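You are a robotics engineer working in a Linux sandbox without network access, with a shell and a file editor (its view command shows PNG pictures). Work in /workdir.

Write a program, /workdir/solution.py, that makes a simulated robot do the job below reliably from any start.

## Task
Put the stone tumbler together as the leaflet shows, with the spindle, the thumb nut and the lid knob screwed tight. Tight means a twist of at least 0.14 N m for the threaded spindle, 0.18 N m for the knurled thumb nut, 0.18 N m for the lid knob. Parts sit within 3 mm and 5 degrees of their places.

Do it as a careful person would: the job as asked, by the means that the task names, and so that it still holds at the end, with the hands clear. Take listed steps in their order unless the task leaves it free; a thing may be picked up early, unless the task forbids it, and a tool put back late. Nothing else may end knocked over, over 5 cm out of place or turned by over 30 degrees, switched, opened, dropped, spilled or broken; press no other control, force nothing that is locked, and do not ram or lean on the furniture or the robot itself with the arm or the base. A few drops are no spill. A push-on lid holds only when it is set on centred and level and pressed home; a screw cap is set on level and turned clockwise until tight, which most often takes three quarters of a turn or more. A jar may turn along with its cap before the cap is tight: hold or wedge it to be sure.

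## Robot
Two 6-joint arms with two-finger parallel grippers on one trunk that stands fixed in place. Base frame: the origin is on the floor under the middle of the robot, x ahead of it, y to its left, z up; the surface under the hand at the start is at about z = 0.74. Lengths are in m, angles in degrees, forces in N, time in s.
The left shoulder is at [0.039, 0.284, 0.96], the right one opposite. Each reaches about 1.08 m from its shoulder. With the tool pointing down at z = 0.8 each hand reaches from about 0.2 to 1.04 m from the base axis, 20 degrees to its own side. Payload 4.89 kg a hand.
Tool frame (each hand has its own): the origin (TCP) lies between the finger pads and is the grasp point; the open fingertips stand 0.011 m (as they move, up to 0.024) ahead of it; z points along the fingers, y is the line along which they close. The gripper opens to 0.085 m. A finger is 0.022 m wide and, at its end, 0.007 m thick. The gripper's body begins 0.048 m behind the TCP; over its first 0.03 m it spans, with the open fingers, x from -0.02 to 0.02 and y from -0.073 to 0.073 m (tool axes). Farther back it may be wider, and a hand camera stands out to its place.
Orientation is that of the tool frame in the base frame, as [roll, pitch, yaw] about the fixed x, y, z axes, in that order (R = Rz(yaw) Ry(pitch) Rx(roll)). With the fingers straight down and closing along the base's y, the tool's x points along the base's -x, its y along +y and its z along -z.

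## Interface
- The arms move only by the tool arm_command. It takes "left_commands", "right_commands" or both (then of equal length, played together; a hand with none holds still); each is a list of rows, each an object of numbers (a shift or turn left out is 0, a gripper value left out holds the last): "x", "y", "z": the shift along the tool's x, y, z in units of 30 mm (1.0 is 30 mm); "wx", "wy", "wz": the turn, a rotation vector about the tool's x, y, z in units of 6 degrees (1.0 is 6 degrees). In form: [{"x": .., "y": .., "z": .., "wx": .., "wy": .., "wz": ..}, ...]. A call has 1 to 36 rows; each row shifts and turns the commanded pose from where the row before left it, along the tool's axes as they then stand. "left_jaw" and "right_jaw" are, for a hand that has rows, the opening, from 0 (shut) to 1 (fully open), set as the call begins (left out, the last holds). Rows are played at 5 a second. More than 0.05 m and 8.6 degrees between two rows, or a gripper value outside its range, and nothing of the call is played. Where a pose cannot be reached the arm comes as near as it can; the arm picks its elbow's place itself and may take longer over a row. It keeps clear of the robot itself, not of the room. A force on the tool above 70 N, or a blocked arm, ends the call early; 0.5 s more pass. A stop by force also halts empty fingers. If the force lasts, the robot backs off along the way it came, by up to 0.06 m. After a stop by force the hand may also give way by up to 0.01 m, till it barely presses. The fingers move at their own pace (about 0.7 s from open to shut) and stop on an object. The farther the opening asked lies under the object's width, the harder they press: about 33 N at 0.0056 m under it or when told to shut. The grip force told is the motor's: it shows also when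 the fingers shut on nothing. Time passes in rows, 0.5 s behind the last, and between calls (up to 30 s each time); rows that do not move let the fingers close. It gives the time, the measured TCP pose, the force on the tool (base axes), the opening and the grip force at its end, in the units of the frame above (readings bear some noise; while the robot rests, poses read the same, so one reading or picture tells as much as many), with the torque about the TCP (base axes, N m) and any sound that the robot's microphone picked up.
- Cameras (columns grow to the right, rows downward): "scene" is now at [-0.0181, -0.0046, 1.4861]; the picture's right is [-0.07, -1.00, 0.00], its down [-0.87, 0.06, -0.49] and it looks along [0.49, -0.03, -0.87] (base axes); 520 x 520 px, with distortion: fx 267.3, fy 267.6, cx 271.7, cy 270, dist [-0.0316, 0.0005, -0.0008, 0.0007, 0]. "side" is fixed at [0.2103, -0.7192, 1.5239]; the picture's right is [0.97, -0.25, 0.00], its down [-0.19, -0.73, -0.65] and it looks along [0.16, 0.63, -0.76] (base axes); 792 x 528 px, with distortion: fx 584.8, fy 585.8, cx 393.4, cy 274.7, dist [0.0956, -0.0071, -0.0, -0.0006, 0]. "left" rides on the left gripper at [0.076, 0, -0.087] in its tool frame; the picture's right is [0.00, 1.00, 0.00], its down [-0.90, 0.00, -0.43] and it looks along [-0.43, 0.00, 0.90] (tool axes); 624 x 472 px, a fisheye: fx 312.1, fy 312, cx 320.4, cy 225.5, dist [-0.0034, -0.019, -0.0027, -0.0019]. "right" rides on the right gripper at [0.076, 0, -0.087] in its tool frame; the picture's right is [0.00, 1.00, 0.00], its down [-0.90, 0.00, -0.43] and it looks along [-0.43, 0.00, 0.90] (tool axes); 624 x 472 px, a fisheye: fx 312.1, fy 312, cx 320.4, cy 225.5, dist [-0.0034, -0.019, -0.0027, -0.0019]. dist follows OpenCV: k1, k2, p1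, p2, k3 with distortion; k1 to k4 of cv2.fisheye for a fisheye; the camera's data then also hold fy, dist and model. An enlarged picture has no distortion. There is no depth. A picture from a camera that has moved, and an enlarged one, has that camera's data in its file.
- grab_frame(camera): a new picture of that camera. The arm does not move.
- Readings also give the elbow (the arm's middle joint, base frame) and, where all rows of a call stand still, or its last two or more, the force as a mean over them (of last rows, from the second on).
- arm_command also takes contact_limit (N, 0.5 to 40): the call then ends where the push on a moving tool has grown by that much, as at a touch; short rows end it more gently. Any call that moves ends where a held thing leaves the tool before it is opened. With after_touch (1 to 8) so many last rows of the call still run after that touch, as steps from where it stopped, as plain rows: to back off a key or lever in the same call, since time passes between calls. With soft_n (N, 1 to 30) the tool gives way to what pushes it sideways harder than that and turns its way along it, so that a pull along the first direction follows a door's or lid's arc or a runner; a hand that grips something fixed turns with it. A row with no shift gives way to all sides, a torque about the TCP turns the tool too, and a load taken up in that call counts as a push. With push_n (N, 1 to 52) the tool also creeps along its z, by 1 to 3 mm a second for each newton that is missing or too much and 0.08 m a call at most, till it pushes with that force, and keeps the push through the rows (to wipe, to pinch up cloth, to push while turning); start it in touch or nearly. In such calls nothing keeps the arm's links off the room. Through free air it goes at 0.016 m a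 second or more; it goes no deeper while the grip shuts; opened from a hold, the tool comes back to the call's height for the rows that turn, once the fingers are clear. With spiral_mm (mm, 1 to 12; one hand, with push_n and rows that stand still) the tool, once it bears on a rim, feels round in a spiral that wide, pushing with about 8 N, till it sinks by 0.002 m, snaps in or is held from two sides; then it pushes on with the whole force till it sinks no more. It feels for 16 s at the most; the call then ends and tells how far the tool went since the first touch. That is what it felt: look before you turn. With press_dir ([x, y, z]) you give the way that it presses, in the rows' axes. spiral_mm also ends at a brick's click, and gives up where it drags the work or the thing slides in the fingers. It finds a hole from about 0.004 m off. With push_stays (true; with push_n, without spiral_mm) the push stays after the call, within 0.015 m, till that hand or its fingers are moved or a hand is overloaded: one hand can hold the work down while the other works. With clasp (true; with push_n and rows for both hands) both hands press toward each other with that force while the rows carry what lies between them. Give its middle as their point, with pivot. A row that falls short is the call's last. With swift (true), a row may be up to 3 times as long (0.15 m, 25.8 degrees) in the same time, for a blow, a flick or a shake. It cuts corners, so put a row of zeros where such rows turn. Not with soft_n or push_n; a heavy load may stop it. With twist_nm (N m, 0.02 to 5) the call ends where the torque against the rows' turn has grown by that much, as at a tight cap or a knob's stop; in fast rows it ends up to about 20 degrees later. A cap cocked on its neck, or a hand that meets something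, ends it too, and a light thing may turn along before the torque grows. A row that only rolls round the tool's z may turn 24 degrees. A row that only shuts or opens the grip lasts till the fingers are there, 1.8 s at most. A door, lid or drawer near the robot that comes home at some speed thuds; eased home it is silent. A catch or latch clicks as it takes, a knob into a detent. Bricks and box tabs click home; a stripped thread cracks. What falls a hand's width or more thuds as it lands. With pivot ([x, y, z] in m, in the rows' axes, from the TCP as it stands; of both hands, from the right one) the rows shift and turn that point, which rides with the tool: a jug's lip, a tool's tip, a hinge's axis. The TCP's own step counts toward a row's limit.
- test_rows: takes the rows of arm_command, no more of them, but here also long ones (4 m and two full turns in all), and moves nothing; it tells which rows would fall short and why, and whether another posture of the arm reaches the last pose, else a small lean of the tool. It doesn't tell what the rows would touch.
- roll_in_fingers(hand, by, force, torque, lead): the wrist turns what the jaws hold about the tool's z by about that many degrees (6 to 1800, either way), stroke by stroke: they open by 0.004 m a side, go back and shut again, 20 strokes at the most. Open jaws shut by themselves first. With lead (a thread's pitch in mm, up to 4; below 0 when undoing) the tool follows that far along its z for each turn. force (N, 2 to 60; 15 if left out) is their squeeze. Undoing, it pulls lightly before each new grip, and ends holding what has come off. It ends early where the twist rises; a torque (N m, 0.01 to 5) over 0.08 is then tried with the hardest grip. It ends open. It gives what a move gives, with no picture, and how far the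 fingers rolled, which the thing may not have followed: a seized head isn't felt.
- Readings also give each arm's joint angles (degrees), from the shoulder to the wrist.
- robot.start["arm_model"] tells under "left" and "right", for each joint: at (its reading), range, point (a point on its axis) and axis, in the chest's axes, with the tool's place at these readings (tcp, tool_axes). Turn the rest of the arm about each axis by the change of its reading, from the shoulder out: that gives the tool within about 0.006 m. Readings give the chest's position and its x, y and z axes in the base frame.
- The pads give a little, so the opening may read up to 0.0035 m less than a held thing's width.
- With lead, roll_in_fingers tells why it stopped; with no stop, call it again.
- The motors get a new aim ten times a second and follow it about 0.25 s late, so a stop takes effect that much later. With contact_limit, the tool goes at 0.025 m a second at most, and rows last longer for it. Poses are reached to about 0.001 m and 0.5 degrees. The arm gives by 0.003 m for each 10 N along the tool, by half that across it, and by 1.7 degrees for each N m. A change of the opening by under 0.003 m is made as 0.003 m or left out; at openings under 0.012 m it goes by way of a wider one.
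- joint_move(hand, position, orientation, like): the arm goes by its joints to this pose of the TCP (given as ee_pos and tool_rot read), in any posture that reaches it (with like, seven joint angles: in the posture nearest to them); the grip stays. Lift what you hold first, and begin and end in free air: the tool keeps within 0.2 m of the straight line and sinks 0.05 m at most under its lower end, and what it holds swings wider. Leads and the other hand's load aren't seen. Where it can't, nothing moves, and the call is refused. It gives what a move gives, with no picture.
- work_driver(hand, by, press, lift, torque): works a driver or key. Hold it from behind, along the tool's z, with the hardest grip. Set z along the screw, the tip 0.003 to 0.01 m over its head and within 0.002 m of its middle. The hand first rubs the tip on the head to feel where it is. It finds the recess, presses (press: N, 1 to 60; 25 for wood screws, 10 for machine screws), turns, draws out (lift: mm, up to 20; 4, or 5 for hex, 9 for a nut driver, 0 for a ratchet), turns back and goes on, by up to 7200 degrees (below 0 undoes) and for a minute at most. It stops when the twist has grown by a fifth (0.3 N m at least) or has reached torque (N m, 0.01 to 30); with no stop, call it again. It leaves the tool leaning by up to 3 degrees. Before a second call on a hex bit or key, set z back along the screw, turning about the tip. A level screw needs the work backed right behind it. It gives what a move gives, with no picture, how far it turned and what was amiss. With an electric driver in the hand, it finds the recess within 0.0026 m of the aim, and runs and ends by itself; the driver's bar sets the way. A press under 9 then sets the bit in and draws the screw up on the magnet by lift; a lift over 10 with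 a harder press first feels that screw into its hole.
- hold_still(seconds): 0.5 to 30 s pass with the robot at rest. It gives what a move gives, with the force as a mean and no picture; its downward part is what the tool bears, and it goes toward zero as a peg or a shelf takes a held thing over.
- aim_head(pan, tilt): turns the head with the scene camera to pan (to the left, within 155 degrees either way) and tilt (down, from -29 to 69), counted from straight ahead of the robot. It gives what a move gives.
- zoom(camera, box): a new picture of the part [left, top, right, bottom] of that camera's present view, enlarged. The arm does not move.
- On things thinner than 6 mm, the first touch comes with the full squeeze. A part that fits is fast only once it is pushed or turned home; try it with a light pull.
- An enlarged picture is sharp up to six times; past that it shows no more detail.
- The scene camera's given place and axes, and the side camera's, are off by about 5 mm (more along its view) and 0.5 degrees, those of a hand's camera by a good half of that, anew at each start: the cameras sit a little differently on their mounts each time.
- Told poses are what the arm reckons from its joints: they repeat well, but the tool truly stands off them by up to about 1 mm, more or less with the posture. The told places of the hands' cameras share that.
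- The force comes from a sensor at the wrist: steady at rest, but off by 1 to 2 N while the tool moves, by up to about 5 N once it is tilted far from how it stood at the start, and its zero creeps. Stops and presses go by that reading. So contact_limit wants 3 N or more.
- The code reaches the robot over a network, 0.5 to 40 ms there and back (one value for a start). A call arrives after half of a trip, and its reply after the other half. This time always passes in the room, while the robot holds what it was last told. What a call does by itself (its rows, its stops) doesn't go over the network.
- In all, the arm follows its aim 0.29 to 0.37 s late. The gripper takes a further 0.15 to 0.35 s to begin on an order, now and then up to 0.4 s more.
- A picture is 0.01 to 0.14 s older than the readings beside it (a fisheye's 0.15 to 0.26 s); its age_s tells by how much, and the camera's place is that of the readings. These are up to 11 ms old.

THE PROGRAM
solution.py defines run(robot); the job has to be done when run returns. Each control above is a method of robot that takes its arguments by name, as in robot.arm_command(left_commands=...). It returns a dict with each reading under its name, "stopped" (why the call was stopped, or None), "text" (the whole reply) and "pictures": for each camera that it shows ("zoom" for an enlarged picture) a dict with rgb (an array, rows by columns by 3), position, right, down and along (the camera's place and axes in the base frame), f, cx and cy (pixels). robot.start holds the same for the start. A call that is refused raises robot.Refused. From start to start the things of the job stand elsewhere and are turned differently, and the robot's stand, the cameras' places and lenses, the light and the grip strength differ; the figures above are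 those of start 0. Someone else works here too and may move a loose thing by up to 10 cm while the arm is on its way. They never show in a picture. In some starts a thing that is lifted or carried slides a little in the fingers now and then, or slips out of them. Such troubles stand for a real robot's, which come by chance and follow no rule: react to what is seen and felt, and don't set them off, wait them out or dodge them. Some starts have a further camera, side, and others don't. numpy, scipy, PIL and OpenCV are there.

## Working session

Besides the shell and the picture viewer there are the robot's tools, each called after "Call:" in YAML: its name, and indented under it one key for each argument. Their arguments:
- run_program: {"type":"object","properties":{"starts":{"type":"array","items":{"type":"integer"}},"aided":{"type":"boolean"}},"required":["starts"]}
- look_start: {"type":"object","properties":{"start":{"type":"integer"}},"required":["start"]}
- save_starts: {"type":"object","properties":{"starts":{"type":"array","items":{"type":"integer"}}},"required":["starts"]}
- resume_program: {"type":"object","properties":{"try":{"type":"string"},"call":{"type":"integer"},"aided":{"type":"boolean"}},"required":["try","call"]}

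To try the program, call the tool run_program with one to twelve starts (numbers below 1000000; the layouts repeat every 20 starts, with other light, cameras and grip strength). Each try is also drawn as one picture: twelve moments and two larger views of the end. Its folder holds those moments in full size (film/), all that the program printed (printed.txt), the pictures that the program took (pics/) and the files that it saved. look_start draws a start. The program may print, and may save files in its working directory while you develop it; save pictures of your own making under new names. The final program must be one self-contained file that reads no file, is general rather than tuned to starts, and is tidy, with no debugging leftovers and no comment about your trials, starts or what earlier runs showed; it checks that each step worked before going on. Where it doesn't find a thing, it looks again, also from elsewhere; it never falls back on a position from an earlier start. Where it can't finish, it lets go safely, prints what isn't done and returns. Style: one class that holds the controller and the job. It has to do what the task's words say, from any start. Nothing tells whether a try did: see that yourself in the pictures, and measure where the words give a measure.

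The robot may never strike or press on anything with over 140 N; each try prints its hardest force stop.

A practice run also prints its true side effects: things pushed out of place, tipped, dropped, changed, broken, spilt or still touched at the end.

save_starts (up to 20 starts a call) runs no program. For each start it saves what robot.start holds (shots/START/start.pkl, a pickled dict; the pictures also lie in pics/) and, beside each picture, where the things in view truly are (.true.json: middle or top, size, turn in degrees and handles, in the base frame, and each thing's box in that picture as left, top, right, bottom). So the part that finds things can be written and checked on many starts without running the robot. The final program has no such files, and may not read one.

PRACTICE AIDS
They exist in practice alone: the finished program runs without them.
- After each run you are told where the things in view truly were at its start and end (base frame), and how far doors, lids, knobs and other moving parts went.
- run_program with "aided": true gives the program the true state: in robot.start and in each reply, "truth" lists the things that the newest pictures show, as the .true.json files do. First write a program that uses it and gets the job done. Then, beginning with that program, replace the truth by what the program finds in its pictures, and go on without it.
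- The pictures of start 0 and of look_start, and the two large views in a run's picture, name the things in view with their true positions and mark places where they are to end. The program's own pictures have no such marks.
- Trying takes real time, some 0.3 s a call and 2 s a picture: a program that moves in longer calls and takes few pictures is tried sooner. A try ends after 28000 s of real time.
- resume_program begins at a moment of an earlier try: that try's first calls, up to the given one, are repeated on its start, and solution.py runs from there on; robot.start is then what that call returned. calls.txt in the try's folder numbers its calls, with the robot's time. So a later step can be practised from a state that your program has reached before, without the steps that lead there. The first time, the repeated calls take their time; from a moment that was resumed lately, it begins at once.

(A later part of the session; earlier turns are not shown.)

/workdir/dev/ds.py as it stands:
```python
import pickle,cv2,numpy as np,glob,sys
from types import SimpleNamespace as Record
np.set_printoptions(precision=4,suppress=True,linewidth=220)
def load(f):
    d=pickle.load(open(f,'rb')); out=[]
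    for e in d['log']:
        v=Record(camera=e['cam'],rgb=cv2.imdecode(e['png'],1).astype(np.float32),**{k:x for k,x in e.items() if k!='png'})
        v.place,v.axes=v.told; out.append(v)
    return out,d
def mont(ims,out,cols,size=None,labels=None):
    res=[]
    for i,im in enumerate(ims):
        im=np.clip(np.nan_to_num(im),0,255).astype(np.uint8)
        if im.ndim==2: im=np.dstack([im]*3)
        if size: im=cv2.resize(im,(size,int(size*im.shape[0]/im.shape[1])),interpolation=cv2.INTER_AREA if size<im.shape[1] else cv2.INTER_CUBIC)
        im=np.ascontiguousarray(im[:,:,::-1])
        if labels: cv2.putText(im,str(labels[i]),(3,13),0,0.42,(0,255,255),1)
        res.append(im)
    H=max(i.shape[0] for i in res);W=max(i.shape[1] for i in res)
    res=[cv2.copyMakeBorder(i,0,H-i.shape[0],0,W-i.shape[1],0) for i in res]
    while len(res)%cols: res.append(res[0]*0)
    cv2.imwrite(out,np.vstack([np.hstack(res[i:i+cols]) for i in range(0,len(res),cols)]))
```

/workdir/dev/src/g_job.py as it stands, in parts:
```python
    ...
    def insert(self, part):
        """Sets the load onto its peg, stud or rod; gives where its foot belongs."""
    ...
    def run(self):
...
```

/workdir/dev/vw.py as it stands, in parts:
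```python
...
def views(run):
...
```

```bash
cd /workdir && cat dev/hook.py dev/build.sh dev/ed.py dev/lg.sh dev/vw.py dev/p1.py
```

```text
# ---- dev only
import pickle,traceback
np.set_printoptions(precision=4,suppress=True,linewidth=220)
NAME={'spring':'coil spring','deck':'tumbler deck','spindle':'threaded spindle','bowl':'tumbler bowl','washer':'thick washer','thumb nut':'knurled thumb nut','lid':'tumbler lid','lid knob':'lid knob'}
TALL={'spring':.032,'deck':.044,'spindle':.082,'bowl':.069,'washer':.009,'thumb nut':.012,'lid':.016,'lid knob':.021}
class Spy:
    def __init__(s,r):
        s.r=r; s.start=r.start; s.Refused=r.Refused; s.n=0; s.truth={}; s.note(r.start); s.views=[]; s.f=open('log.txt','w'); s.A=None; s.t=0
    def say(s,*a): print(*a,file=s.f,flush=True)
    def note(s,rep):
        got={}
        for t in rep.get('truth') or []: got.setdefault(t['name'],[]).append(t)
        s.truth.update(got); s.fresh=got
    def held(s,part,place,axes):
        ts=s.fresh.get(NAME[part.name])
        if not ts: return s.say('   truth: not in view')
        t=min(ts,key=lambda t:np.linalg.norm(np.array(t['centre'])-place)); c=axes.T@(np.array(t['centre'])-place)+[0,0,TALL[part.name]/2]
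        s.say('   truth: foot',c,'tilt',t.get('tilt'),'yaw',t['yaw'],'hand',np.round(angles_of(axes),1))
    def __getattr__(s,name):
        f=getattr(s.r,name)
        def call(**k):
            rep=f(**k); s.n+=1; s.note(rep); s.t=rep.get('time_s',s.t)
            if name in('arm_command','roll_in_fingers','joint_move'):
                h='left' if 'left_commands' in k or k.get('hand')=='left' else 'right'
                s.say('#%d t%.0f %s n%d'%(s.n,rep['time_s'],h[0],len(k.get(h+'_commands',[]))),np.array(rep[h+'_ee_pos']),np.round(angles_of(Rotation.from_euler('xyz',rep[h+'_tool_rot'],degrees=True).as_matrix())),'F',rep[h+'_force'],'Mz',rep[h+'_moment'][2],'w',rep[h+'_grip_width'],{a:b for a,b in k.items() if 'commands' not in a and 'jaw' not in a} or '',(rep['stopped'] or '')[:90],rep.get('heard',''))
            return rep
        return call
def watch(A,spy):
    """logs calls of chosen methods, keeps all views and the state"""
    def wrap(name):
        f=getattr(A,name)
        def g(*a,**k):
            if name=='install':
                pickle.dump({n:x for n,x in vars(A).items() if n not in('robot',) and not callable(x)},open('state_%03d.pkl'%spy.n,'wb')); spy.say('=== install',a[0].name,'call',spy.n,'t',spy.t)
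            r=f(*a,**k)
            if name=='look':
                fr=traceback.extract_stack(limit=4); tag=fr[-2].name if fr[-2].name!='look_down' else fr[-3].name
                spy.views.append(dict(tag=tag,cam=a[0],n=spy.n,centre=a[1],matrix=r.matrix,told=r.told,err=A.mount_error[a[0]],png=cv2.imencode('.jpg',r.rgb.astype(np.uint8),[1,97])[1],tool={h:A.pose(h) for h in HANDS},truth=dict(spy.fresh),part=A.load.part.name if A.load else None,load=A.load.foot.copy() if A.load else None,done=len(A.placed)))
                pickle.dump(spy.views[-1],open('views.pkl','ab'))
            elif name=='survey': spy.say('survey',[(t.part.name,np.round(t.foot[:2],3).tolist()) for t in r])
            elif name=='inspect':
                ts=spy.fresh.get(NAME[a[0].part.name]); t=ts and min(ts,key=lambda t:apart(np.array(t['centre']),a[0].foot))
                spy.say('inspect',a[0].part.name,r and (r.foot,r.heading),'truth',t and (t['centre'],t.get('tilt')))
            elif name=='choose_grip': spy.say('grip',r.purpose,'yaw %.0f tilt %.0f room %.4f'%(r.yaw,r.tilt,r.room))
            elif name=='choose_release': spy.say('release',r.place,np.round(angles_of(r.axes)),'room %.4f'%r.room)
            elif name=='calibrate': spy.say('calib',r,A.mount_error[A.hand].round(2),A.base.centre,round(A.base.yaw,2),'truth',[(t['centre'],t['yaw']) for t in spy.truth.get('tumbler base',[])])
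            return r
        setattr(A,name,g)
    for n in('look','survey','inspect','choose_grip','choose_release','calibrate','install'): wrap(n)
def run(robot):
    spy=Spy(robot)
    if STATE:
        import base64,zlib
        A=Assembler.__new__(Assembler); vars(A).update(pickle.loads(zlib.decompress(base64.b64decode(STATE)))); A.robot=spy; A.now.update(robot.start); A.prepare=lambda:None
        for t in A.placed+A.loose: t.part=next(p for p in STEPS if p.name==t.part.name)
    else: A=Assembler(spy)
    watch(A,spy); A.run(); print('placed',len(A.placed),'t',spy.t)
cd /workdir; cat dev/src/*.py dev/hook.py > solution.py
python - "$@" <<'PY'
import sys,pickle,base64,zlib,numpy as np
st=None
if len(sys.argv)>1:
    d=pickle.load(open('runs/%s/state_%03d.pkl'%(sys.argv[1],int(sys.argv[2])),'rb'))
    d['now']={k:v for k,v in d['now'].items() if k not in('pictures','truth','text')}
    d['lens']={k:dict(v,rgb=np.zeros_like(v['rgb'])) for k,v in d['lens'].items()}
    st=base64.b64encode(zlib.compress(pickle.dumps(d))).decode()
open('solution.py','a').write('STATE=%r\n'%st)
PY
python -m py_compile solution.py && wc -l solution.py
import glob
def rep(old,new,count=1):
    hits=[f for f in sorted(glob.glob('/workdir/dev/src/*.py'))+['/workdir/dev/hook.py'] if old in open(f).read()]
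    assert len(hits)==1,(old[:60],hits)
    s=open(hits[0]).read(); assert s.count(old)==count,(old[:60],s.count(old)); open(hits[0],'w').write(s.replace(old,new))
def method(name,new):
    """replace a whole method of the class"""
    import re
    for f in sorted(glob.glob('/workdir/dev/src/*.py')):
        s=open(f).read(); m=re.search(r'^(    @staticmethod\n)?    def %s\(.*?(?=^    (def |@|# ---)|^def |\Z)'%name,s,re.S|re.M)
        if m:
            open(f,'w').write(s[:m.start()]+(new.strip('\n')+'\n\n' if new.strip() else '')+s[m.end():]); return
    raise KeyError(name)
# usage: lg.sh run from-pattern [lines]
sed -n "/$2/,\$p" runs/$1/log.txt | grep -v "^survey\|^left_\|^right_\|^left" | sed 's/stopped in row/ST/; s/(left hand)//; s/(right hand)//; s/the force on the tool changed.*/touch/; s/np.float64//g; s/array//g; s/{.hand.*}//; s/time_s.*//; s/contact_limit/cl/; s/  */ /g' | cut -c1-${4:-170} | head -${3:-40}
import pickle,sys,cv2,numpy as np
sys.path.insert(0,'dev')
from ds import *
def views(run):
    out=[]; f=open(run+'/views.pkl','rb')
    while True:
        try: e=pickle.load(f)
        except EOFError: break
        v=Record(rgb=cv2.imdecode(e['png'],1).astype(np.float32),**{k:x for k,x in e.items() if k!='png'}); v.run=run
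        p,a=v.told; from scipy.spatial.transform import Rotation as R
        v.place,v.axes=p+a@v.err[:3]/1000,a@R.from_rotvec(v.err[3:],degrees=True).as_matrix(); out.append(v)
    return out
if __name__=='__main__':
    tags=sys.argv[1].split(','); V=[v for r in sys.argv[4:] for v in views(r) if v.tag in tags or '%s:%s'%(v.tag,v.part) in tags]
    mont([v.rgb for v in V],'my/v.png',int(sys.argv[2]),int(sys.argv[3]),['%s %s %d'%(v.run.split('start')[1],v.tag[:6],v.n) for v in V])
import sys,os; sys.path.insert(0,'dev')
from ds import *
exec(''.join(open('dev/src/'+n).read() for n in sorted(os.listdir('dev/src')) if n.endswith('.py')))
FILES=sorted(glob.glob('runs/01[56]_start*/data.pkl'),key=lambda f:int(f.split('start')[1].split('/')[0]))
A=Assembler.__new__(Assembler)
def num(f): return int(f.split('start')[1].split('/')[0])
def show(sh): return np.exp(sh.image)-20
NAME={'spring':'coil spring','deck':'tumbler deck','spindle':'threaded spindle','bowl':'tumbler bowl','washer':'thick washer','thumb nut':'knurled thumb nut','lid':'tumbler lid','lid knob':'lid knob'}
```

```bash
cd /workdir && for s in 0 2 5 6; do echo "#### $s"; grep -n "TROUBLE\|=== install\|twists\|MORE" runs/020_start$s/log.txt | cut -c1-200; done
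```

```text
#### 0
17:=== install spring call 28 t 56.6
38:=== install spring call 49 t 87.9
58:=== install spring call 69 t 119.6
78:=== install spring call 89 t 150.7
98:=== install deck call 109 t 182.5
126:=== install spindle call 136 t 230.2
151:TROUBLE the spindle left the fingers
152:=== install spindle call 165 t 285.6
236:total 2150 twists [0.12]
247:total 2151 twists [0.12, 0.24]
252:=== install bowl call 265 t 519.1
277:=== install washer call 288 t 563.1
311:=== install thumb nut call 323 t 626.2
330:TROUBLE the right hand did not get through: it fell short
336:=== install thumb nut call 345 t 695.3
347:TROUBLE the place for the thumb nut was not where it had been
353:=== install thumb nut call 362 t 727.7
364:TROUBLE the place for the thumb nut was not where it had been
#### 2
17:=== install spring call 28 t 57.4
53:=== install spring call 66 t 132.0
73:=== install spring call 86 t 165.4
93:=== install spring call 106 t 197.3
113:=== install deck call 126 t 229.6
141:=== install spindle call 153 t 277.6
163:TROUBLE the fingers did not close on the spindle
164:=== install spindle call 178 t 335.4
173:TROUBLE the fingers did not close on the spindle
174:=== install spindle call 188 t 354.9
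183:TROUBLE the fingers did not close on the spindle
#### 5
17:=== install spring call 28 t 55.8
38:=== install spring call 49 t 89.3
58:=== install spring call 69 t 119.8
78:=== install spring call 89 t 150.4
98:=== install deck call 109 t 182.9
126:=== install spindle call 136 t 231.2
168:TROUBLE the fingers did not close on the spindle
169:=== install spindle call 186 t 324.3
186:TROUBLE the spindle was not found
187:=== install spindle call 209 t 356.3
204:TROUBLE the spindle was not found
#### 6
17:=== install spring call 28 t 58.1
38:=== install spring call 49 t 90.5
58:=== install spring call 69 t 122.8
78:=== install spring call 89 t 153.1
111:=== install deck call 124 t 208.6
120:TROUBLE the fingers did not close on the deck
121:=== install deck call 134 t 225.6
149:=== install spindle call 161 t 272.8
173:TROUBLE the spindle left the fingers
174:=== install spindle call 188 t 321.4
258:total 2143 twists [0.41]
263:=== install bowl call 277 t 552.0
285:=== install washer call 298 t 591.9
319:=== install thumb nut call 333 t 652.5
390:total 2142 twists [0.23]
404:total 2143 twists [0.23, 0.28]
409:=== install lid call 420 t 870.9
430:=== install lid knob call 440 t 900.8
449:TROUBLE the right hand did not get through: it fell short
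452:=== install lid knob call 459 t 962.4
468:TROUBLE the lid knob was not found
474:=== install lid knob call 486 t 1006.5
491:TROUBLE the lid knob was not found
```

```bash
cd /workdir && sed -n 311,346p runs/020_start0/log.txt | cut -c1-200; echo; sed -n 430,452p runs/020_start6/log.txt | cut -c1-200
```

```text
=== install thumb nut call 323 t 626.2
#325 t630 r n14 [ 0.4012 -0.2806  1.1124] [-0.  0. -0.] F [-0.1, -0.3, -0.3] Mz 0.01 w 0.0848   
survey [('lid', [0.508, -0.319]), ('lid knob', [0.508, -0.198]), ('thumb nut', [0.386, -0.367])]
#328 t633 r n13 [ 0.4631 -0.3665  0.8752] [-0.  0. -0.] F [0.0, -0.3, -0.3] Mz 0.0 w 0.0848   
inspect thumb nut (array([ 0.3865, -0.3693,  0.749 ]), None) truth ([0.387, -0.37, 0.755], 0)
grip fit yaw -70 tilt 0 room 0.0150
#331 t640 r n28 [ 0.3863 -0.3699  0.8122] [-70.   0.   0.] F [-0.2, -0.4, 0.2] Mz 0.01 w 0.0428   
#332 t643 r n14 [ 0.386  -0.3691  0.7755] [-70.   0.   0.] F [0.1, -0.3, 0.2] Mz 0.01 w 0.0428 {'contact_limit': 5}  
#333 t645 r n2 [ 0.386  -0.3691  0.7756] [-70.   0.   0.] F [0.0, -0.4, 0.1] Mz 0.0 w 0.026   
#334 t651 r n25 [ 0.4684 -0.0386  0.9825] [-0.  0.  0.] F [-0.6, -0.6, -0.6] Mz 0.0 w 0.026   
sight thumb nut [ 0.3907 -0.0392  0.8833] 1.0
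  stub [ 0.3905 -0.0397  0.853 ] 0.66
#336 t657 r n29 [ 0.3905 -0.0401  0.9704] [120.  -0.  -0.] F [-0.1, -0.5, -0.5] Mz 0.0 w 0.026   
load thumb nut expected [-0.0004  0.      0.0266] seen [-0.0002  0.0001  0.0316] 0.78
   truth: foot [ 0.0001 -0.0004  0.0324] tilt 1 yaw -83.0 hand [119.9  -0.1  -0.3]
#338 t660 r n19 [ 0.3908 -0.0401  0.9312] [120.  -0.  -0.] F [-0.1, -0.3, 1.1] Mz 0.01 w 0.0255 {'contact_limit': 5} stopped in row 13 (right hand): the force on the tool changed by as much as was ask
short by 0.0126
#339 t678 r n2 [ 0.3894 -0.0406  0.9309] [121.   0.  -1.] F [6.1, -1.6, 8.1] Mz -0.02 w 0.026 {'push_n': 8, 'spiral_mm': 3}  
#340 t684 r n30 [ 0.4657 -0.0398  0.9786] [-1. -0.  1.] F [-0.3, 0.2, -0.8] Mz -0.01 w 0.026   
TROUBLE the right hand did not get through: it fell short
release [ 0.4269 -0.221   0.7756] [-60.   0.  -0.] room 0.0200
#342 t690 r n23 [ 0.4269 -0.2207  0.8005] [-60.   0.   0.] F [0.2, 0.3, -0.3] Mz 0.01 w 0.026   
#343 t692 r n11 [ 0.4273 -0.2208  0.7799] [-60.   0.   0.] F [0.0, 0.2, 0.1] Mz 0.02 w 0.0255 {'contact_limit': 4} stopped in row 8 (right hand): the force on the tool changed by as much as was asked;
#344 t694 r n2 [ 0.4273 -0.2208  0.7799] [-60.   0.   0.] F [-0.3, 0.1, 0.0] Mz 0.02 w 0.0431   
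#345 t695 r n5 [ 0.4271 -0.2207  0.804 ] [-60.   0.   0.] F [0.0, 0.0, -0.5] Mz 0.0 w 0.0431   
=== install thumb nut call 345 t 695.3
#347 t700 r n22 [ 0.4016 -0.2791  1.1138] [ 0. -0. -0.] F [-0.1, 0.5, -0.5] Mz -0.01 w 0.0851   
survey [('lid', [0.508, -0.319]), ('lid knob', [0.508, -0.198]), ('thumb nut', [0.425, -0.218])]
#350 t704 r n13 [ 0.5027 -0.2168  0.876 ] [-0.  0. -0.] F [0.2, -0.1, -0.1] Mz 0.01 w 0.0851   
inspect thumb nut (array([ 0.427 , -0.2206,  0.749 ]), None) truth ([0.428, -0.221, 0.755], 0)
grip fit yaw 0 tilt 0 room 0.0269
#353 t708 r n16 [ 0.4266 -0.2209  0.8128] [-0.  0. -0.] F [-0.1, 0.1, 0.0] Mz 0.01 w 0.0431   
#354 t712 r n14 [ 0.4271 -0.2206  0.776 ] [-0. -0. -0.] F [-0.2, 0.3, 0.1] Mz 0.01 w 0.0431 {'contact_limit': 5}  
#355 t714 r n2 [ 0.4273 -0.2205  0.7753] [-0. -0. -0.] F [-0.4, -0.1, -0.1] Mz 0.02 w 0.0277   
#356 t718 r n18 [ 0.4678 -0.0382  0.9826] [-0. -0. -0.] F [0.0, 0.1, -0.5] Mz 0.0 w 0.0277   
sight thumb nut [ 0.3868 -0.0413  0.8828] 0.32

=== install lid knob call 440 t 900.8
#442 t904 r n15 [ 0.3805 -0.2174  1.1136] [-0.  0. -0.] F [0.6, -1.1, -0.4] Mz 0.03 w 0.0853   
survey [('lid knob', [0.485, -0.131])]
#445 t908 r n16 [ 0.561  -0.1294  0.8817] [-0.  0. -0.] F [0.8, -0.5, -0.1] Mz 0.02 w 0.0848   
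inspect lid knob (array([ 0.4868, -0.1301,  0.749 ]), None) truth ([0.487, -0.13, 0.759], 0)
grip fit yaw 70 tilt 0 room 0.0123
#448 t915 r n29 [ 0.4864 -0.1298  0.8123] [70. -0. -0.] F [-1.1, -0.4, -0.3] Mz 0.02 w 0.0468   
#449 t918 r n13 [ 0.4868 -0.1299  0.777 ] [70. -0. -0.] F [0.3, -0.5, 0.9] Mz 0.02 w 0.0468 {'contact_limit': 5}  
#450 t920 r n2 [ 0.4868 -0.13    0.7772] [70. -0. -0.] F [0.4, -0.6, 0.9] Mz 0.02 w 0.0307   
#451 t925 r n25 [0.5704 0.0203 0.985 ] [-0.  0.  0.] F [0.1, -0.2, -0.3] Mz 0.03 w 0.0307   
sight lid knob [0.4935 0.0197 0.906 ] 1.0
  stub [0.4925 0.0196 0.853 ] 1.0
#453 t932 r n29 [0.4923 0.0202 0.9731] [120.   0.  -0.] F [0.1, -0.6, -0.2] Mz 0.03 w 0.0307   
load lid knob expected [0.0001 0.     0.0282] seen [-0.0014  0.0006  0.0334] 0.82
   truth: foot [0.     0.0004 0.0326] tilt 0 yaw 53.0 hand [119.8   0.   -0.1]
#455 t934 r n10 [0.4926 0.0203 0.9577] [120.   0.  -0.] F [-0.3, -1.1, 1.0] Mz 0.03 w 0.0307 {'contact_limit': 5} stopped in row 7 (right hand): the force on the tool changed by as much as was asked; 
short by 0.0075
#456 t951 r n2 [0.492  0.0226 0.9577] [119.  -0.   0.] F [-3.4, -5.0, 7.1] Mz 0.05 w 0.0307 {'push_n': 8, 'spiral_mm': 3}  
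#457 t957 r n29 [0.5716 0.0237 0.9815] [1. 0. 0.] F [-0.2, -0.6, -5.2] Mz 0.02 w 0.0307   
TROUBLE the right hand did not get through: it fell short
release [ 0.4975 -0.1557  0.7772] [60.  0. -0.] room 0.0268
#459 t962 r n22 [ 0.501  -0.1546  0.8596] [60.  0. -0.] F [-0.6, -1.6, 0.6] Mz 0.05 w 0.0299  stopped in row 20 (right hand): the force on the tool passed its limit at 92 N (the readin 
=== install lid knob call 459 t 962.4
```

```bash
cd /workdir && sed -n 141,183p runs/020_start2/log.txt | cut -c1-200; echo; sed -n 126,186p runs/020_start5/log.txt | cut -c1-200
```

```text
=== install spindle call 153 t 277.6
#155 t281 l n15 [0.4546 0.1842 1.1102] [ 0. -0. -0.] F [0.4, 0.4, 0.3] Mz -0.01 w 0.0847   
survey [('spindle', [0.37, 0.266])]
#158 t284 l n10 [0.4356 0.2654 0.9309] [ 0. -0. -0.] F [0.3, 0.7, 0.7] Mz 0.0 w 0.0847   
inspect spindle (array([0.368 , 0.2636, 0.749 ]), np.float64(56.4)) truth ([0.385, 0.288, 0.758], 100)
grip stand yaw 236 tilt -40 room 0.0087
#161 t293 l n34 [0.3779 0.2779 0.8137] [-124.  -33.   22.] F [-1.8, 0.6, 0.6] Mz 0.21 w 0.0422   
#162 t297 l n14 [0.3777 0.2778 0.7756] [-124.  -33.   22.] F [-1.9, 1.0, 0.6] Mz 0.24 w 0.0422 {'contact_limit': 5}  
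#163 t298 l n2 [0.3778 0.2778 0.7757] [-124.  -33.   22.] F [-1.4, 0.8, 0.8] Mz 0.19 w 0.0266   
release [0.3889 0.2337 0.7741] [-120.   48.  -27.] room 0.0207
#165 t306 l n34 [0.3889 0.2345 0.7995] [-120.   47.  -27.] F [-0.4, -0.8, -3.5] Mz -0.04 w 0.0266   
#166 t309 l n12 [0.3891 0.2336 0.7769] [-120.   47.  -27.] F [-0.2, -0.8, -3.9] Mz -0.02 w 0.0266 {'contact_limit': 4} stopped in row 9 (left hand): the force on the tool changed by as much as was ask
#167 t310 l n2 [0.3891 0.2337 0.7769] [-120.   47.  -27.] F [-0.4, -0.9, -2.7] Mz -0.03 w 0.0425   
#168 t313 l n11 [0.3887 0.2336 0.8618] [-120.   47.  -27.] F [-0.6, -0.7, -3.2] Mz -0.07 w 0.0425   
#170 t320 l n33 [0.4541 0.1834 1.1117] [ 0.  0. -0.] F [0.1, 0.4, -0.1] Mz 0.0 w 0.0851   
survey [('spindle', [0.269, 0.149])]
#173 t323 l n11 [0.3342 0.1473 0.9224] [ 0.  0. -0.] F [0.4, 0.6, 0.0] Mz 0.01 w 0.0851   
inspect spindle (array([0.2554, 0.1491, 0.74  ]), None) truth ([0.396, 0.245, 0.79], 0)
grip fit yaw 0 tilt 0 room 0.0546
#176 t327 l n7 [0.2549 0.1494 0.8675] [-0.  0.  0.] F [0.4, 0.3, 0.6] Mz 0.01 w 0.0422   
#177 t334 l n30 [0.2554 0.1491 0.7753] [-0.  0.  0.] F [0.5, 0.5, 0.2] Mz 0.01 w 0.0422 {'contact_limit': 5}  
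#178 t335 l n2 [0.2554 0.1491 0.7753] [-0.  0.  0.] F [0.3, 0.5, 0.7] Mz 0.01 w 0.0   
TROUBLE the fingers did not close on the spindle
=== install spindle call 178 t 335.4
#180 t340 l n19 [0.4545 0.184  1.1112] [ 0. -0. -0.] F [0.0, 0.4, -0.3] Mz 0.0 w 0.0851   
survey [('spindle', [0.269, 0.149])]
#183 t343 l n11 [0.334  0.1481 0.9223] [ 0. -0. -0.] F [0.4, 0.6, 0.6] Mz 0.01 w 0.0851   
inspect spindle (array([0.2562, 0.1501, 0.74  ]), None) truth ([0.396, 0.245, 0.79], 0)
grip fit yaw 0 tilt 0 room 0.0539
#186 t347 l n7 [0.2563 0.1506 0.8673] [ 0. -0. -0.] F [-0.1, 0.3, 0.8] Mz 0.01 w 0.0429   
#187 t353 l n30 [0.257  0.1502 0.7748] [ 0. -0. -0.] F [0.1, 0.4, 0.3] Mz 0.01 w 0.0429 {'contact_limit': 5}  
#188 t355 l n2 [0.257  0.1502 0.7748] [ 0. -0. -0.] F [0.2, 0.7, 0.5] Mz 0.01 w 0.0   
TROUBLE the fingers did not close on the spindle
=== install spindle call 188 t 354.9
#190 t359 l n19 [0.4551 0.1843 1.1111] [-0. -0. -0.] F [0.1, 0.8, 0.3] Mz 0.0 w 0.0847   
survey [('spindle', [0.269, 0.149])]
#193 t362 l n11 [0.3337 0.1488 0.9225] [-0. -0. -0.] F [0.2, 0.9, 0.7] Mz 0.01 w 0.0847   
inspect spindle (array([0.2553, 0.1509, 0.74  ]), None) truth ([0.396, 0.245, 0.79], 0)
grip fit yaw 0 tilt 0 room 0.0547
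#196 t366 l n7 [0.2551 0.1514 0.8676] [ 0. -0.  0.] F [-0.6, 0.7, 0.8] Mz 0.01 w 0.0425   
#197 t373 l n30 [0.2547 0.1513 0.7752] [ 0. -0.  0.] F [0.2, 0.6, 1.0] Mz 0.0 w 0.0425 {'contact_limit': 5}  
#198 t374 l n2 [0.2547 0.1513 0.7753] [ 0. -0.  0.] F [0.3, 0.6, 1.1] Mz 0.01 w 0.0   
TROUBLE the fingers did not close on the spindle

=== install spindle call 136 t 231.2
#138 t235 l n14 [0.3919 0.1359 1.1119] [ 0. -0.  0.] F [0.7, 0.4, 0.7] Mz -0.01 w 0.0853   
survey [('spindle', [0.496, 0.208])]
#141 t238 l n12 [0.5617 0.208  0.9311] [ 0. -0.  0.] F [0.0, -0.3, 0.6] Mz 0.0 w 0.0853   
inspect spindle (array([0.4984, 0.2062, 0.749 ]), np.float64(148.8)) truth ([0.471, 0.222, 0.758], 99)
grip shift yaw 329 tilt 0 room 0.0095
#144 t243 l n13 [0.495  0.2088 0.8198] [-31.  -0.  -0.] F [0.4, 0.3, 0.4] Mz 0.03 w 0.0428   
#145 t246 l n16 [0.4951 0.2088 0.7752] [-31.  -0.  -0.] F [0.2, 0.5, 0.5] Mz 0.01 w 0.0428 {'contact_limit': 5}  
#146 t248 l n2 [0.4952 0.2088 0.7751] [-31.  -0.  -0.] F [0.4, 0.3, 0.3] Mz 0.01 w 0.0256   
release [0.5068 0.198  0.7751] [ 0.  0. -0.] room 0.0182
#148 t254 l n20 [0.5064 0.1982 0.7997] [-0.  0. -0.] F [0.2, 0.7, 0.3] Mz 0.01 w 0.0256   
#149 t256 l n11 [0.5068 0.1983 0.7746] [-0.  0. -0.] F [0.8, -0.2, 0.3] Mz 0.0 w 0.0256 {'contact_limit': 4} stopped in row 9 (left hand): the force on the tool changed by as much as was asked; the c 
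#150 t258 l n2 [0.5067 0.1983 0.7746] [-0.  0. -0.] F [0.9, 0.2, 0.5] Mz 0.02 w 0.0428   
#151 t261 l n11 [0.5066 0.1983 0.8595] [-0.  0. -0.] F [0.5, 0.1, 0.1] Mz 0.0 w 0.0428   
#153 t264 l n14 [0.3927 0.1357 1.1118] [0. 0. 0.] F [0.2, 0.5, 0.0] Mz -0.01 w 0.0853   
survey [('spindle', [0.509, 0.199])]
#156 t267 l n12 [0.5742 0.1976 0.9316] [0. 0. 0.] F [0.1, 0.4, 0.4] Mz 0.01 w 0.0853   
inspect spindle (array([0.5104, 0.2017, 0.749 ]), np.float64(182.4)) truth ([0.479, 0.201, 0.758], 99)
grip stand yaw 362 tilt -40 room 0.0167
#159 t272 l n15 [0.4933 0.201  0.8141] [  2.   1. -40.] F [2.3, 0.9, 2.2] Mz -0.05 w 0.042   
#160 t276 l n14 [0.4939 0.201  0.7764] [  2.   1. -40.] F [2.6, 1.6, 2.6] Mz -0.13 w 0.042 {'contact_limit': 5}  
#161 t278 l n2 [0.4939 0.2008 0.7772] [  2.   1. -40.] F [2.9, 0.8, 5.4] Mz -0.08 w 0.026   
release [0.4654 0.2059 0.7732] [ 30. -27.  48.] room 0.0130
#163 t286 l n34 [0.4651 0.2054 0.7979] [ 30. -27.  47.] F [0.2, -2.1, -0.9] Mz -0.21 w 0.0256   
#164 t288 l n11 [0.4656 0.2052 0.7733] [ 30. -27.  47.] F [-0.1, -1.4, -1.4] Mz -0.13 w 0.0256 {'contact_limit': 4} stopped in row 9 (left hand): the force on the tool changed by as much as was asked;
#165 t289 l n2 [0.4658 0.2054 0.7747] [ 30. -27.  47.] F [0.0, -1.9, -0.4] Mz -0.19 w 0.0433   
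#166 t292 l n11 [0.4655 0.2053 0.8592] [ 30. -27.  47.] F [-0.1, -2.2, -1.0] Mz -0.22 w 0.0433   
#168 t296 l n18 [0.392  0.1369 1.1119] [0. 0. 0.] F [0.8, 0.9, 0.0] Mz 0.0 w 0.0853   
survey []
#171 t299 l n8 [0.391  0.2868 1.111 ] [ 0. -0. -0.] F [0.3, -0.4, 0.7] Mz 0.01 w 0.0853   
survey []
#174 t303 l n16 [ 0.332  -0.0636  1.1121] [ 0. -0.  0.] F [0.7, 1.3, 0.1] Mz 0.01 w 0.0853   
survey []
#176 t307 l n17 [0.4798 0.2988 1.1009] [ 0.  0. -0.] F [0.2, 0.4, 0.0] Mz 0.01 w 0.0853   
#178 t310 r n11 [ 0.3615 -0.2745  1.1134] [0. 0. 0.] F [0.3, 0.6, 0.2] Mz -0.01 w 0.0853   
survey [('spindle', [0.212, -0.25])]
#181 t312 r n11 [ 0.2634 -0.2484  0.9127] [ 0.  0. 10.] F [0.6, 0.4, 0.6] Mz 0.01 w 0.0853   
inspect spindle (array([ 0.2061, -0.2554,  0.74  ]), None) truth ([0.451, 0.197, 0.79], 0)
grip shift yaw 10 tilt 20 room 0.0380
#184 t316 r n8 [ 0.2079 -0.2553  0.8662] [10. -3. 20.] F [-0.2, 0.2, 0.5] Mz 0.0 w 0.0424   
#185 t323 r n29 [ 0.2082 -0.2549  0.7776] [10. -3. 20.] F [0.2, 0.5, 0.2] Mz 0.03 w 0.0424 {'contact_limit': 5}  
#186 t324 r n2 [ 0.2082 -0.2549  0.7776] [10. -3. 20.] F [0.1, 0.3, 0.0] Mz 0.02 w 0.0   
TROUBLE the fingers did not close on the spindle
=== install spindle call 186 t 324.3
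#187 t329 r n22 [ 0.4804 -0.4618  1.0994] [ 0. -0.  0.] F [-0.1, 1.0, -0.1] Mz -0.01 w 0.0848   
#189 t332 l n9 [0.3918 0.1364 1.1117] [0. 0. 0.] F [0.6, 1.4, 0.6] Mz 0.0 w 0.0853   
survey []
#192 t334 l n8 [0.3919 0.2861 1.1114] [ 0.  0. -0.] F [0.4, 0.1, 0.4] Mz 0.0 w 0.0853   
survey []
#195 t338 l n16 [ 0.3314 -0.0629  1.1114] [0. 0. 0.] F [0.2, 0.9, 1.0] Mz 0.0 w 0.0853   
survey []
#197 t342 l n17 [0.4805 0.2984 1.0995] [ 0.  0. -0.] F [1.0, 0.1, -0.1] Mz 0.01 w 0.0853   
#199 t345 r n11 [ 0.3625 -0.2747  1.1137] [ 0. -0.  0.] F [0.5, 0.7, -0.1] Mz -0.01 w 0.0848   
survey [('spindle', [0.488, -0.366])]
#202 t349 r n13 [ 0.5559 -0.365   0.934 ] [ 0.  0. -0.] F [-0.2, 0.8, -0.2] Mz 0.01 w 0.0848   
inspect spindle None truth ([0.451, 0.197, 0.79], 0)
#205 t353 r n12 [ 0.3914 -0.4739  1.1134] [ 0.  0. -0.] F [-0.4, 0.6, 0.3] Mz 0.0 w 0.0848   
survey [('spindle', [0.489, -0.372])]
#208 t356 r n12 [ 0.5564 -0.3704  0.9331] [-0. -0.  0.] F [-0.6, 0.2, 0.3] Mz 0.0 w 0.0848   
inspect spindle None truth ([0.451, 0.197, 0.79], 0)
TROUBLE the spindle was not found
```

```bash
cd /workdir && python - <<'E'
import glob,re
for f in sorted(glob.glob('runs/0[12][0789]_start*/log.txt')):
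    L=open(f).read().split('\n')
    out=[]
    for i,l in enumerate(L):
        if l.startswith('load '):
            m=re.match(r'load (.*) expected \[(.*)\] seen \[(.*)\] (.*)',l); t=re.search(r'foot \[(.*)\] tilt (\S+)',L[i+1])
            if not m or not t: continue
            import numpy as np
            e,s,tr=[np.array(x.split(),float)*1000 for x in (m[2],m[3],t[1])]
            sh=[x for x in L[i+2:i+8] if x.startswith('short')]
            out.append('%-10s slide %-18s seen-err %-18s share %s tilt %s %s'%(m[1],np.round(tr-e,1),np.round(s-tr,1),m[4],t[2],[x[9:] for x in sh]))
    if out: print(f); print('\n'.join(out))
E
```

```text
runs/017_start3/log.txt
spring     slide [-1.2 -0.4  0. ]   seen-err [0.8 0.7 2. ]      share 0.73 tilt 1 ['0.0005007089081471294']
spring     slide [-0.7 -0.6 -0.4]   seen-err [ 5.3  1.3 -4.1]   share 0.54 tilt 0 ['-9.961480090070474e-05']
spring     slide [-1.  -0.6  0.4]   seen-err [ 6.8  0.6 -6.6]   share 0.61 tilt 0 ['-0.00010035410125863731']
spring     slide [-1.6 -0.4 -0.3]   seen-err [1.  0.3 2. ]      share 0.73 tilt 1 ['1.51045280771811e-06']
deck       slide [-1.1 -0.  -0.5]   seen-err [ 1.1 -0.2  0.4]   share 0.74 tilt 0 ['-0.00029966585671559187']
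runs/018_start1/log.txt
spring     slide [-0.3 -0.1 -0.1]   seen-err [2.  0.3 0.1]      share 0.62 tilt 0 ['-0.0002994295513449874']
spring     slide [ 0.   0.6 -0.5]   seen-err [ 3.1 -0.3 -2.5]   share 0.71 tilt 180 ['-0.0006007157779583938']
spring     slide [ 0.6  0.2 -0.6]   seen-err [ 4.9 -0.7 -4.2]   share 0.57 tilt 0 ['-9.965347780516165e-05']
spring     slide [ 0.2 -0.4 -0.1]   seen-err [0.6 0.4 0. ]      share 0.62 tilt 0 ['-0.000300000000000078']
deck       slide [-0.4 -0.5 -0.5]   seen-err [0.5 0.1 0.6]      share 0.7 tilt 0 ['-0.00020008721466391322']
spindle    slide [-0.2 -0.1 -0.2]   seen-err [-0.5  0.2  1.5]   share 0.46 tilt 0 ['0.007301158292432386']
bowl       slide [-0.1  0.5  1.6]   seen-err [ 0.2  0.5 -0.3]   share 0.91 tilt 2 ['0.025373188733067487']
washer     slide [-0.1 -0.3 -0.1]   seen-err [0.6 0.2 0.1]      share 0.69 tilt 0 ['0.018798983187217955']
thumb nut  slide [-0.6 -0.4  0.1]   seen-err [ 0.6  0.4 -0.1]   share 0.81 tilt 0 ['0.008700610714394541']
lid        slide [-1.  -0.2  0.1]   seen-err [ 0.3 -0.3  0.2]   share 0.91 tilt 1 ['0.00010488221179782986']
lid knob   slide [ 0.2  0.2 -0.1]   seen-err [-0.3 -0.2  0.1]   share 0.88 tilt 0 ['0.0028003181415350298']
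runs/018_start14/log.txt
spring     slide [1.7 0.4 0.2]      seen-err [ 2.5 -0.1 -3. ]   share 0.56 tilt 180 ['5.722453876311206e-07']
spring     slide [ 1.5 -0.3  1.3]   seen-err [ 0.5  0.4 -1.4]   share 0.56 tilt 0 ['0.0017017406424425507']
spring     slide [ 0.4 -0.2  0.6]   seen-err [-0.4  0.2 -0.6]   share 0.61 tilt 0 ['2.8020859982325064e-06']
spring     slide [ 0.4 -0.   0.1]   seen-err [ 0.8 -0.3  0.9]   share 0.72 tilt 0 ['9.965683554424842e-05']
deck       slide [ 0.1 -0.3  0.4]   seen-err [-1.   0.5 -0.4]   share 0.61 tilt 0 ['0.00039976869476765486']
spindle    slide [-0.5  0.3  0.7]   seen-err [-1.2  0.   1.4]   share 0.46 tilt 0 ['0.008299723433505046']
runs/018_start3/log.txt
spring     slide [ 0.6  0.2 -0.7]   seen-err [2.3 0.  0.7]      share 0.69 tilt 1 ['-0.00030006403468274545']
spring     slide [ 0.9  0.1 -0.4]   seen-err [ 4.8  0.6 -3.6]   share 0.6 tilt 0 ['-0.0002997205547266013']
spring     slide [-0.9 -0.2  0.1]   seen-err [ 5.5  0.6 -4.2]   share 0.53 tilt 0 ['-0.0002996626675478842']
spring     slide [-1.  -0.5 -0.3]   seen-err [ 4.6  0.6 -3.4]   share 0.58 tilt 0 ['-0.0003996435182332947']
deck       slide [-0.7 -0.2  0.1]   seen-err [0.9 0.7 0.3]      share 0.71 tilt 0 ['-1.6625164034334006e-07']
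spindle    slide [ 0.  -1.   0.5]   seen-err [-1.2  1.4  1.6]   share 0.44 tilt 0 ['0.007699451880847419']
runs/018_start4/log.txt
spring     slide [0.9 0.2 0.1]      seen-err [ 0.6 -0.2 -0.1]   share 0.72 tilt 0 ['-0.00010148868832871027']
spring     slide [ 0.1 -0.4 -0.4]   seen-err [ 2.4  0.6 -1.8]   share 0.72 tilt 0 ['0.00010079668770612837']
spring     slide [ 0.3 -0.4 -0.3]   seen-err [ 3.1  0.9 -3.5]   share 0.56 tilt 1 ['2.3980311536497823e-06']
spring     slide [-0.2 -0.  -0.1]   seen-err [0.  0.5 0.1]      share 0.59 tilt 0 ['-0.00040000000000006697']
deck       slide [ 0.9 -0.1 -0.4]   seen-err [-1.   0.   0.8]   share 0.67 tilt 0 ['9.98938224860968e-05']
spindle    slide [0.4 0.1 0.4]      seen-err [-1.4 -0.1  1. ]   share 0.43 tilt 0 ['0.0075019562447284915']
bowl       slide [-0.3  0.   1.1]   seen-err [ 0.6  0.6 -0.6]   share 0.88 tilt 2 ['0.0592715430055063']
runs/019_start1/log.txt
spindle    slide [-0.8 -0.1  0. ]   seen-err [-1.3 -0.1  2.4]   share 0.4 tilt 1 ['0.0076022055786929554']
bowl       slide [-0.6  0.8  1.1]   seen-err [ 0.2 -0.2  0. ]   share 0.92 tilt 2 ['0.026171695733126055', '-0.0006283042668738803']
washer     slide [-0.9  0.2  0.3]   seen-err [ 0.6 -0.6 -0.2]   share 0.72 tilt 0 ['9.954018510127671e-05']
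thumb nut  slide [0.2 0.5 0.3]      seen-err [-0.2 -0.6 -0.3]   share 0.77 tilt 0 ['0.011101881880463127', '0.0066018818804631785']
lid        slide [-0.6  0.  -0.1]   seen-err [ 0.6 -0.1  0. ]   share 0.93 tilt 0 ['0.02609863406159707', '-0.0020013659384029436']
lid knob   slide [ 0.1 -0.1 -0.7]   seen-err [-0.1  0.3  0.4]   share 0.88 tilt 0 ['0.0026992044493914236']
runs/020_start0/log.txt
spring     slide [-0.6  0.1 -0.7]   seen-err [0.7 0.3 2.6]      share 0.73 tilt 1 ['-0.0003']
spring     slide [ 1.2  0.2 -0.7]   seen-err [ 6.   0.2 -4.4]   share 0.59 tilt 1 ['0.0001']
spring     slide [ 0.  -0.1  0.3]   seen-err [ 1.   0.5 -0.3]   share 0.74 tilt 0 ['-0.0001']
spring     slide [-0.8  0.1 -0.3]   seen-err [1.3 0.3 0.3]      share 0.61 tilt 0 ['-0.0002']
deck       slide [-1.3 -0.2  0.2]   seen-err [ 0.3  0.6 -0.4]   share 0.63 tilt 0 ['-0.0001']
spindle    slide [ 0.2 -0.1  0.2]   seen-err [-2.1  0.4  1.4]   share 0.42 tilt 0 ['0.0079']
bowl       slide [-0.8  0.7  1.2]   seen-err [ 1.4  1.  -0.8]   share 0.94 tilt 2 ['0.0261', '-0.0012']
washer     slide [0.2 0.7 0.3]      seen-err [ 0.9 -0.3 -0.3]   share 0.61 tilt 0 ['0.0001']
thumb nut  slide [ 0.5 -0.4  5.8]   seen-err [-0.3  0.5 -0.8]   share 0.78 tilt 1 ['0.0126']
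runs/020_start2/log.txt
spring     slide [-0.8  0.2 -0.6]   seen-err [ 0.2 -0.6  1.7]   share 0.66 tilt 1 ['0.0']
spring     slide [-0.1 -0.5 -0.4]   seen-err [1.  0.1 0.3]      share 0.67 tilt 0 ['-0.0002']
spring     slide [0.8 0.1 0.1]      seen-err [ 3.3 -0.5 -3.8]   share 0.57 tilt 0 ['0.0001']
spring     slide [ 0.7 -0.2 -0.5]   seen-err [ 1.1 -0.1  0.5]   share 0.64 tilt 180 ['-0.0002']
runs/020_start3/log.txt
spring     slide [-0.6  0.1 -0.7]   seen-err [ 2.  -0.5  0.8]   share 0.68 tilt 0 ['-0.0002']
spring     slide [-2.2  0.2 -0.7]   seen-err [ 2.3 -0.4  0.7]   share 0.69 tilt 1 ['-0.0002']
spring     slide [-0.9  0.1 -0.8]   seen-err [ 5.   0.3 -3.7]   share 0.58 tilt 0 ['-0.0003']
spring     slide [-0.5  0.2  0.5]   seen-err [ 5.2  0.  -5.4]   share 0.57 tilt 0 ['-0.0002']
deck       slide [-1.7 -0.7  0.5]   seen-err [1.  0.5 0. ]      share 0.71 tilt 0 ['0.0001']
spindle    slide [-0.1  0.1 -0.1]   seen-err [-1.7  0.5  1.7]   share 0.43 tilt 0 ['0.0074']
bowl       slide [0.5 0.4 2.9]      seen-err [ 0.9 -0.1 -1.1]   share 0.88 tilt 2 ['0.0008']
washer     slide [0.9 0.1 0.3]      seen-err [-0.6  0.3 -0.2]   share 0.69 tilt 1 ['0.0199', '-0.001']
thumb nut  slide [ 0.1  0.9 -0.3]   seen-err [-0.4 -0.6  0.3]   share 0.86 tilt 0 ['0.0073']
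lid        slide [ 0.6 -0.6 -0.4]   seen-err [-1.   0.4  0. ]   share 0.87 tilt 0 ['-0.0001']
lid knob   slide [-0.4  0.9  0.1]   seen-err [-0.2 -0.5 -0.5]   share 0.97 tilt 0 ['0.0028']
runs/020_start4/log.txt
spring     slide [ 0.4 -0.7 -0.2]   seen-err [0.  0.2 0.2]      share 0.65 tilt 1 ['-0.0002']
spring     slide [ 0.3 -0.3  0.4]   seen-err [ 2.8  0.  -3.5]   share 0.68 tilt 0 ['-0.0003']
spring     slide [-0.2  0.1  0. ]   seen-err [ 4.2 -0.1 -4.7]   share 0.54 tilt 0 ['-0.0002']
spring     slide [ 0.1 -0.8 -0.5]   seen-err [-0.9  1.   0.5]   share 0.61 tilt 0 ['-0.0004']
deck       slide [ 0.1  0.2 -0.5]   seen-err [-1.1 -0.4  0.5]   share 0.65 tilt 1 ['-0.0001']
spindle    slide [0.2 0.5 0.2]      seen-err [-1.2 -0.7  1. ]   share 0.43 tilt 0 ['0.0075']
bowl       slide [-0.3  0.3  1.8]   seen-err [-0.3 -0.3 -1.3]   share 0.88 tilt 2 ['-0.0007']
washer     slide [ 0.1 -0.2  0. ]   seen-err [-0.7  0.4  0.1]   share 0.68 tilt 0 ['0.0202', '-0.0025']
thumb nut  slide [ 0.4 -0.5 -0.4]   seen-err [-0.5  0.6  0.4]   share 0.99 tilt 0 ['0.007']
lid        slide [-0.6 -0.7  0.3]   seen-err [-0.2  0.5 -0.2]   share 0.89 tilt 0 ['0.0001']
lid knob   slide [ 0.5  0.  -0.1]   seen-err [-0.9 -0.1  0.1]   share 0.9 tilt 0 ['0.0027']
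runs/020_start5/log.txt
spring     slide [-0.7 -0.   0. ]   seen-err [0.6 0.2 0. ]      share 0.68 tilt 1 ['0.0002']
spring     slide [0.6 0.4 0.3]      seen-err [ 0.8  0.  -0.3]   share 0.7 tilt 1 ['-0.0002']
spring     slide [ 0.2  0.6 -0.1]   seen-err [-1.1  0.1  1.2]   share 0.79 tilt 0 ['0.0']
spring     slide [ 1.2  0.5 -0.2]   seen-err [ 0.6 -0.5  0.2]   share 0.67 tilt 0 ['0.0']
deck       slide [-0.1  0.3  0.3]   seen-err [-0.5 -0.3  0.2]   share 0.65 tilt 0 ['0.0']
runs/020_start6/log.txt
spring     slide [ 0.7  0.3 -0.3]   seen-err [ 0.2 -0.3  0.3]   share 0.69 tilt 0 ['-0.0003']
spring     slide [ 0.2  0.  -0.3]   seen-err [ 1.1 -0.1  0.2]   share 0.75 tilt 0 ['-0.0001']
spring     slide [ 0.2 -0.2 -0.4]   seen-err [-0.4  0.8  0.4]   share 0.62 tilt 0 ['-0.0003']
spring     slide [-0.2  0.  -0.5]   seen-err [1.6 0.1 0.5]      share 0.62 tilt 0 ['-0.0001']
deck       slide [ 0.5 -0.2  0.7]   seen-err [-0.6  0.   0.2]   share 0.7 tilt 0 ['0.0003']
spindle    slide [ 0.3 -0.6  0.2]   seen-err [-1.   0.8  1.3]   share 0.45 tilt 0 ['0.0079']
bowl       slide [0.4 0.4 1.2]      seen-err [-0.2 -0.2 -0.6]   share 0.91 tilt 2 ['0.0003']
washer     slide [ 0.1  0.3 -7.1]   seen-err [ 1.1 -0.3 -1.5]   share 0.77 tilt 0 ['-0.0021']
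thumb nut  slide [ 0.3 -0.1  0.2]   seen-err [-0.7  0.5 -0.2]   share 0.96 tilt 0 ['0.0074']
lid        slide [-0.5  0.  -0.1]   seen-err [-0.3  0.   0.1]   share 0.92 tilt 0 ['0.0003']
lid knob   slide [-0.1  0.4  4.4]   seen-err [-1.4  0.2  0.8]   share 0.82 tilt 0 ['0.0075']
runs/020_start7/log.txt
spring     slide [0.9 0.  0.1]      seen-err [0.3 0.2 0. ]      share 0.68 tilt 1 ['0.0001']
spring     slide [0.6 0.7 0.4]      seen-err [ 0.4 -0.7 -0.5]   share 0.74 tilt 0 ['-0.0001']
spring     slide [ 0.1  0.1 -0.1]   seen-err [0.1 0.  0. ]      share 0.61 tilt 0 ['0.0']
spring     slide [ 0.9  0.3 -0.5]   seen-err [-0.5 -0.2  0.5]   share 0.73 tilt 0 ['0.0002']
deck       slide [0.8 0.2 0.6]      seen-err [-1.   0.  -0.1]   share 0.71 tilt 0 ['-0.0001']
spindle    slide [-1.   0.4  0.4]   seen-err [-1.2 -0.6  1.1]   share 0.42 tilt 0 ['0.0074']
bowl       slide [0.3 0.5 1.4]      seen-err [ 0.3  0.7 -0.1]   share 0.94 tilt 2 ['-0.0009']
washer     slide [ 0.2 -0.1 -0.1]   seen-err [0.7 0.3 0.2]      share 0.68 tilt 0 ['-0.0001']
thumb nut  slide [ 0.8  0.1 -0.3]   seen-err [-0.7 -0.3  0.3]   share 0.84 tilt 0 ['0.011', '0.0068']
lid        slide [-0.3 -0.2  0.2]   seen-err [ 0.3  0.5 -0.1]   share 0.92 tilt 0 ['0.0001']
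lid knob   slide [0.8 0.2 0.3]      seen-err [-0.8 -0.2 -0.3]   share 0.84 tilt 0 ['0.003']
runs/020_start8/log.txt
spring     slide [-0.3  0.5 -0.1]   seen-err [ 5.  -0.6 -3.6]   share 0.54 tilt 0 ['-0.0003']
spring     slide [ 0.5 -0.  -0.7]   seen-err [ 1.4  0.  -0.7]   share 0.67 tilt 2 ['-0.0002']
spring     slide [-0.5  0.4 -0.4]   seen-err [ 3.2 -0.5 -3.3]   share 0.57 tilt 1 ['-0.0003']
spring     slide [ 0.3 -0.1 -0.3]   seen-err [ 3.  -0.4 -2. ]   share 0.64 tilt 0 ['-0.0001']
deck       slide [ 0.  -0.5  0.5]   seen-err [-0.4  0.1 -0.4]   share 0.64 tilt 1 ['0.0']
spindle    slide [0.  0.2 0.4]      seen-err [-1.7  0.1  1.3]   share 0.44 tilt 0 ['0.0078']
bowl       slide [-0.2  1.2  1.2]   seen-err [ 0.3 -0.5 -0.3]   share 0.88 tilt 1 ['-0.0006']
washer     slide [-0.1  0.2  0.4]   seen-err [ 0.8 -0.3 -0.3]   share 0.66 tilt 0 ['0.0002']
thumb nut  slide [-0.4  0.   0.1]   seen-err [ 0.3  0.5 -0.1]   share 0.91 tilt 0 ['0.0074']
lid        slide [-1.   0.2  0. ]   seen-err [ 0.4 -0.7  0. ]   share 0.91 tilt 0 ['-0.0']
lid knob   slide [-0.4  0.2  0.1]   seen-err [ 0.3  0.1 -0.2]   share 0.81 tilt 0 ['0.0031']
```

```bash
cd /workdir && python - <<'E'
import sys; sys.path.insert(0,'dev')
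from vw import *
V=[v for v in views('runs/020_start2') if 165<v.n<178]+[v for v in views('runs/020_start5') if 165<v.n<205]
mont([v.rgb for v in V][:9],'my/v.png',3,520,['%s %s %d'%(v.run.split('start')[1],v.tag[:6],v.n) for v in V][:9])
E
```

```text
(no output)
```

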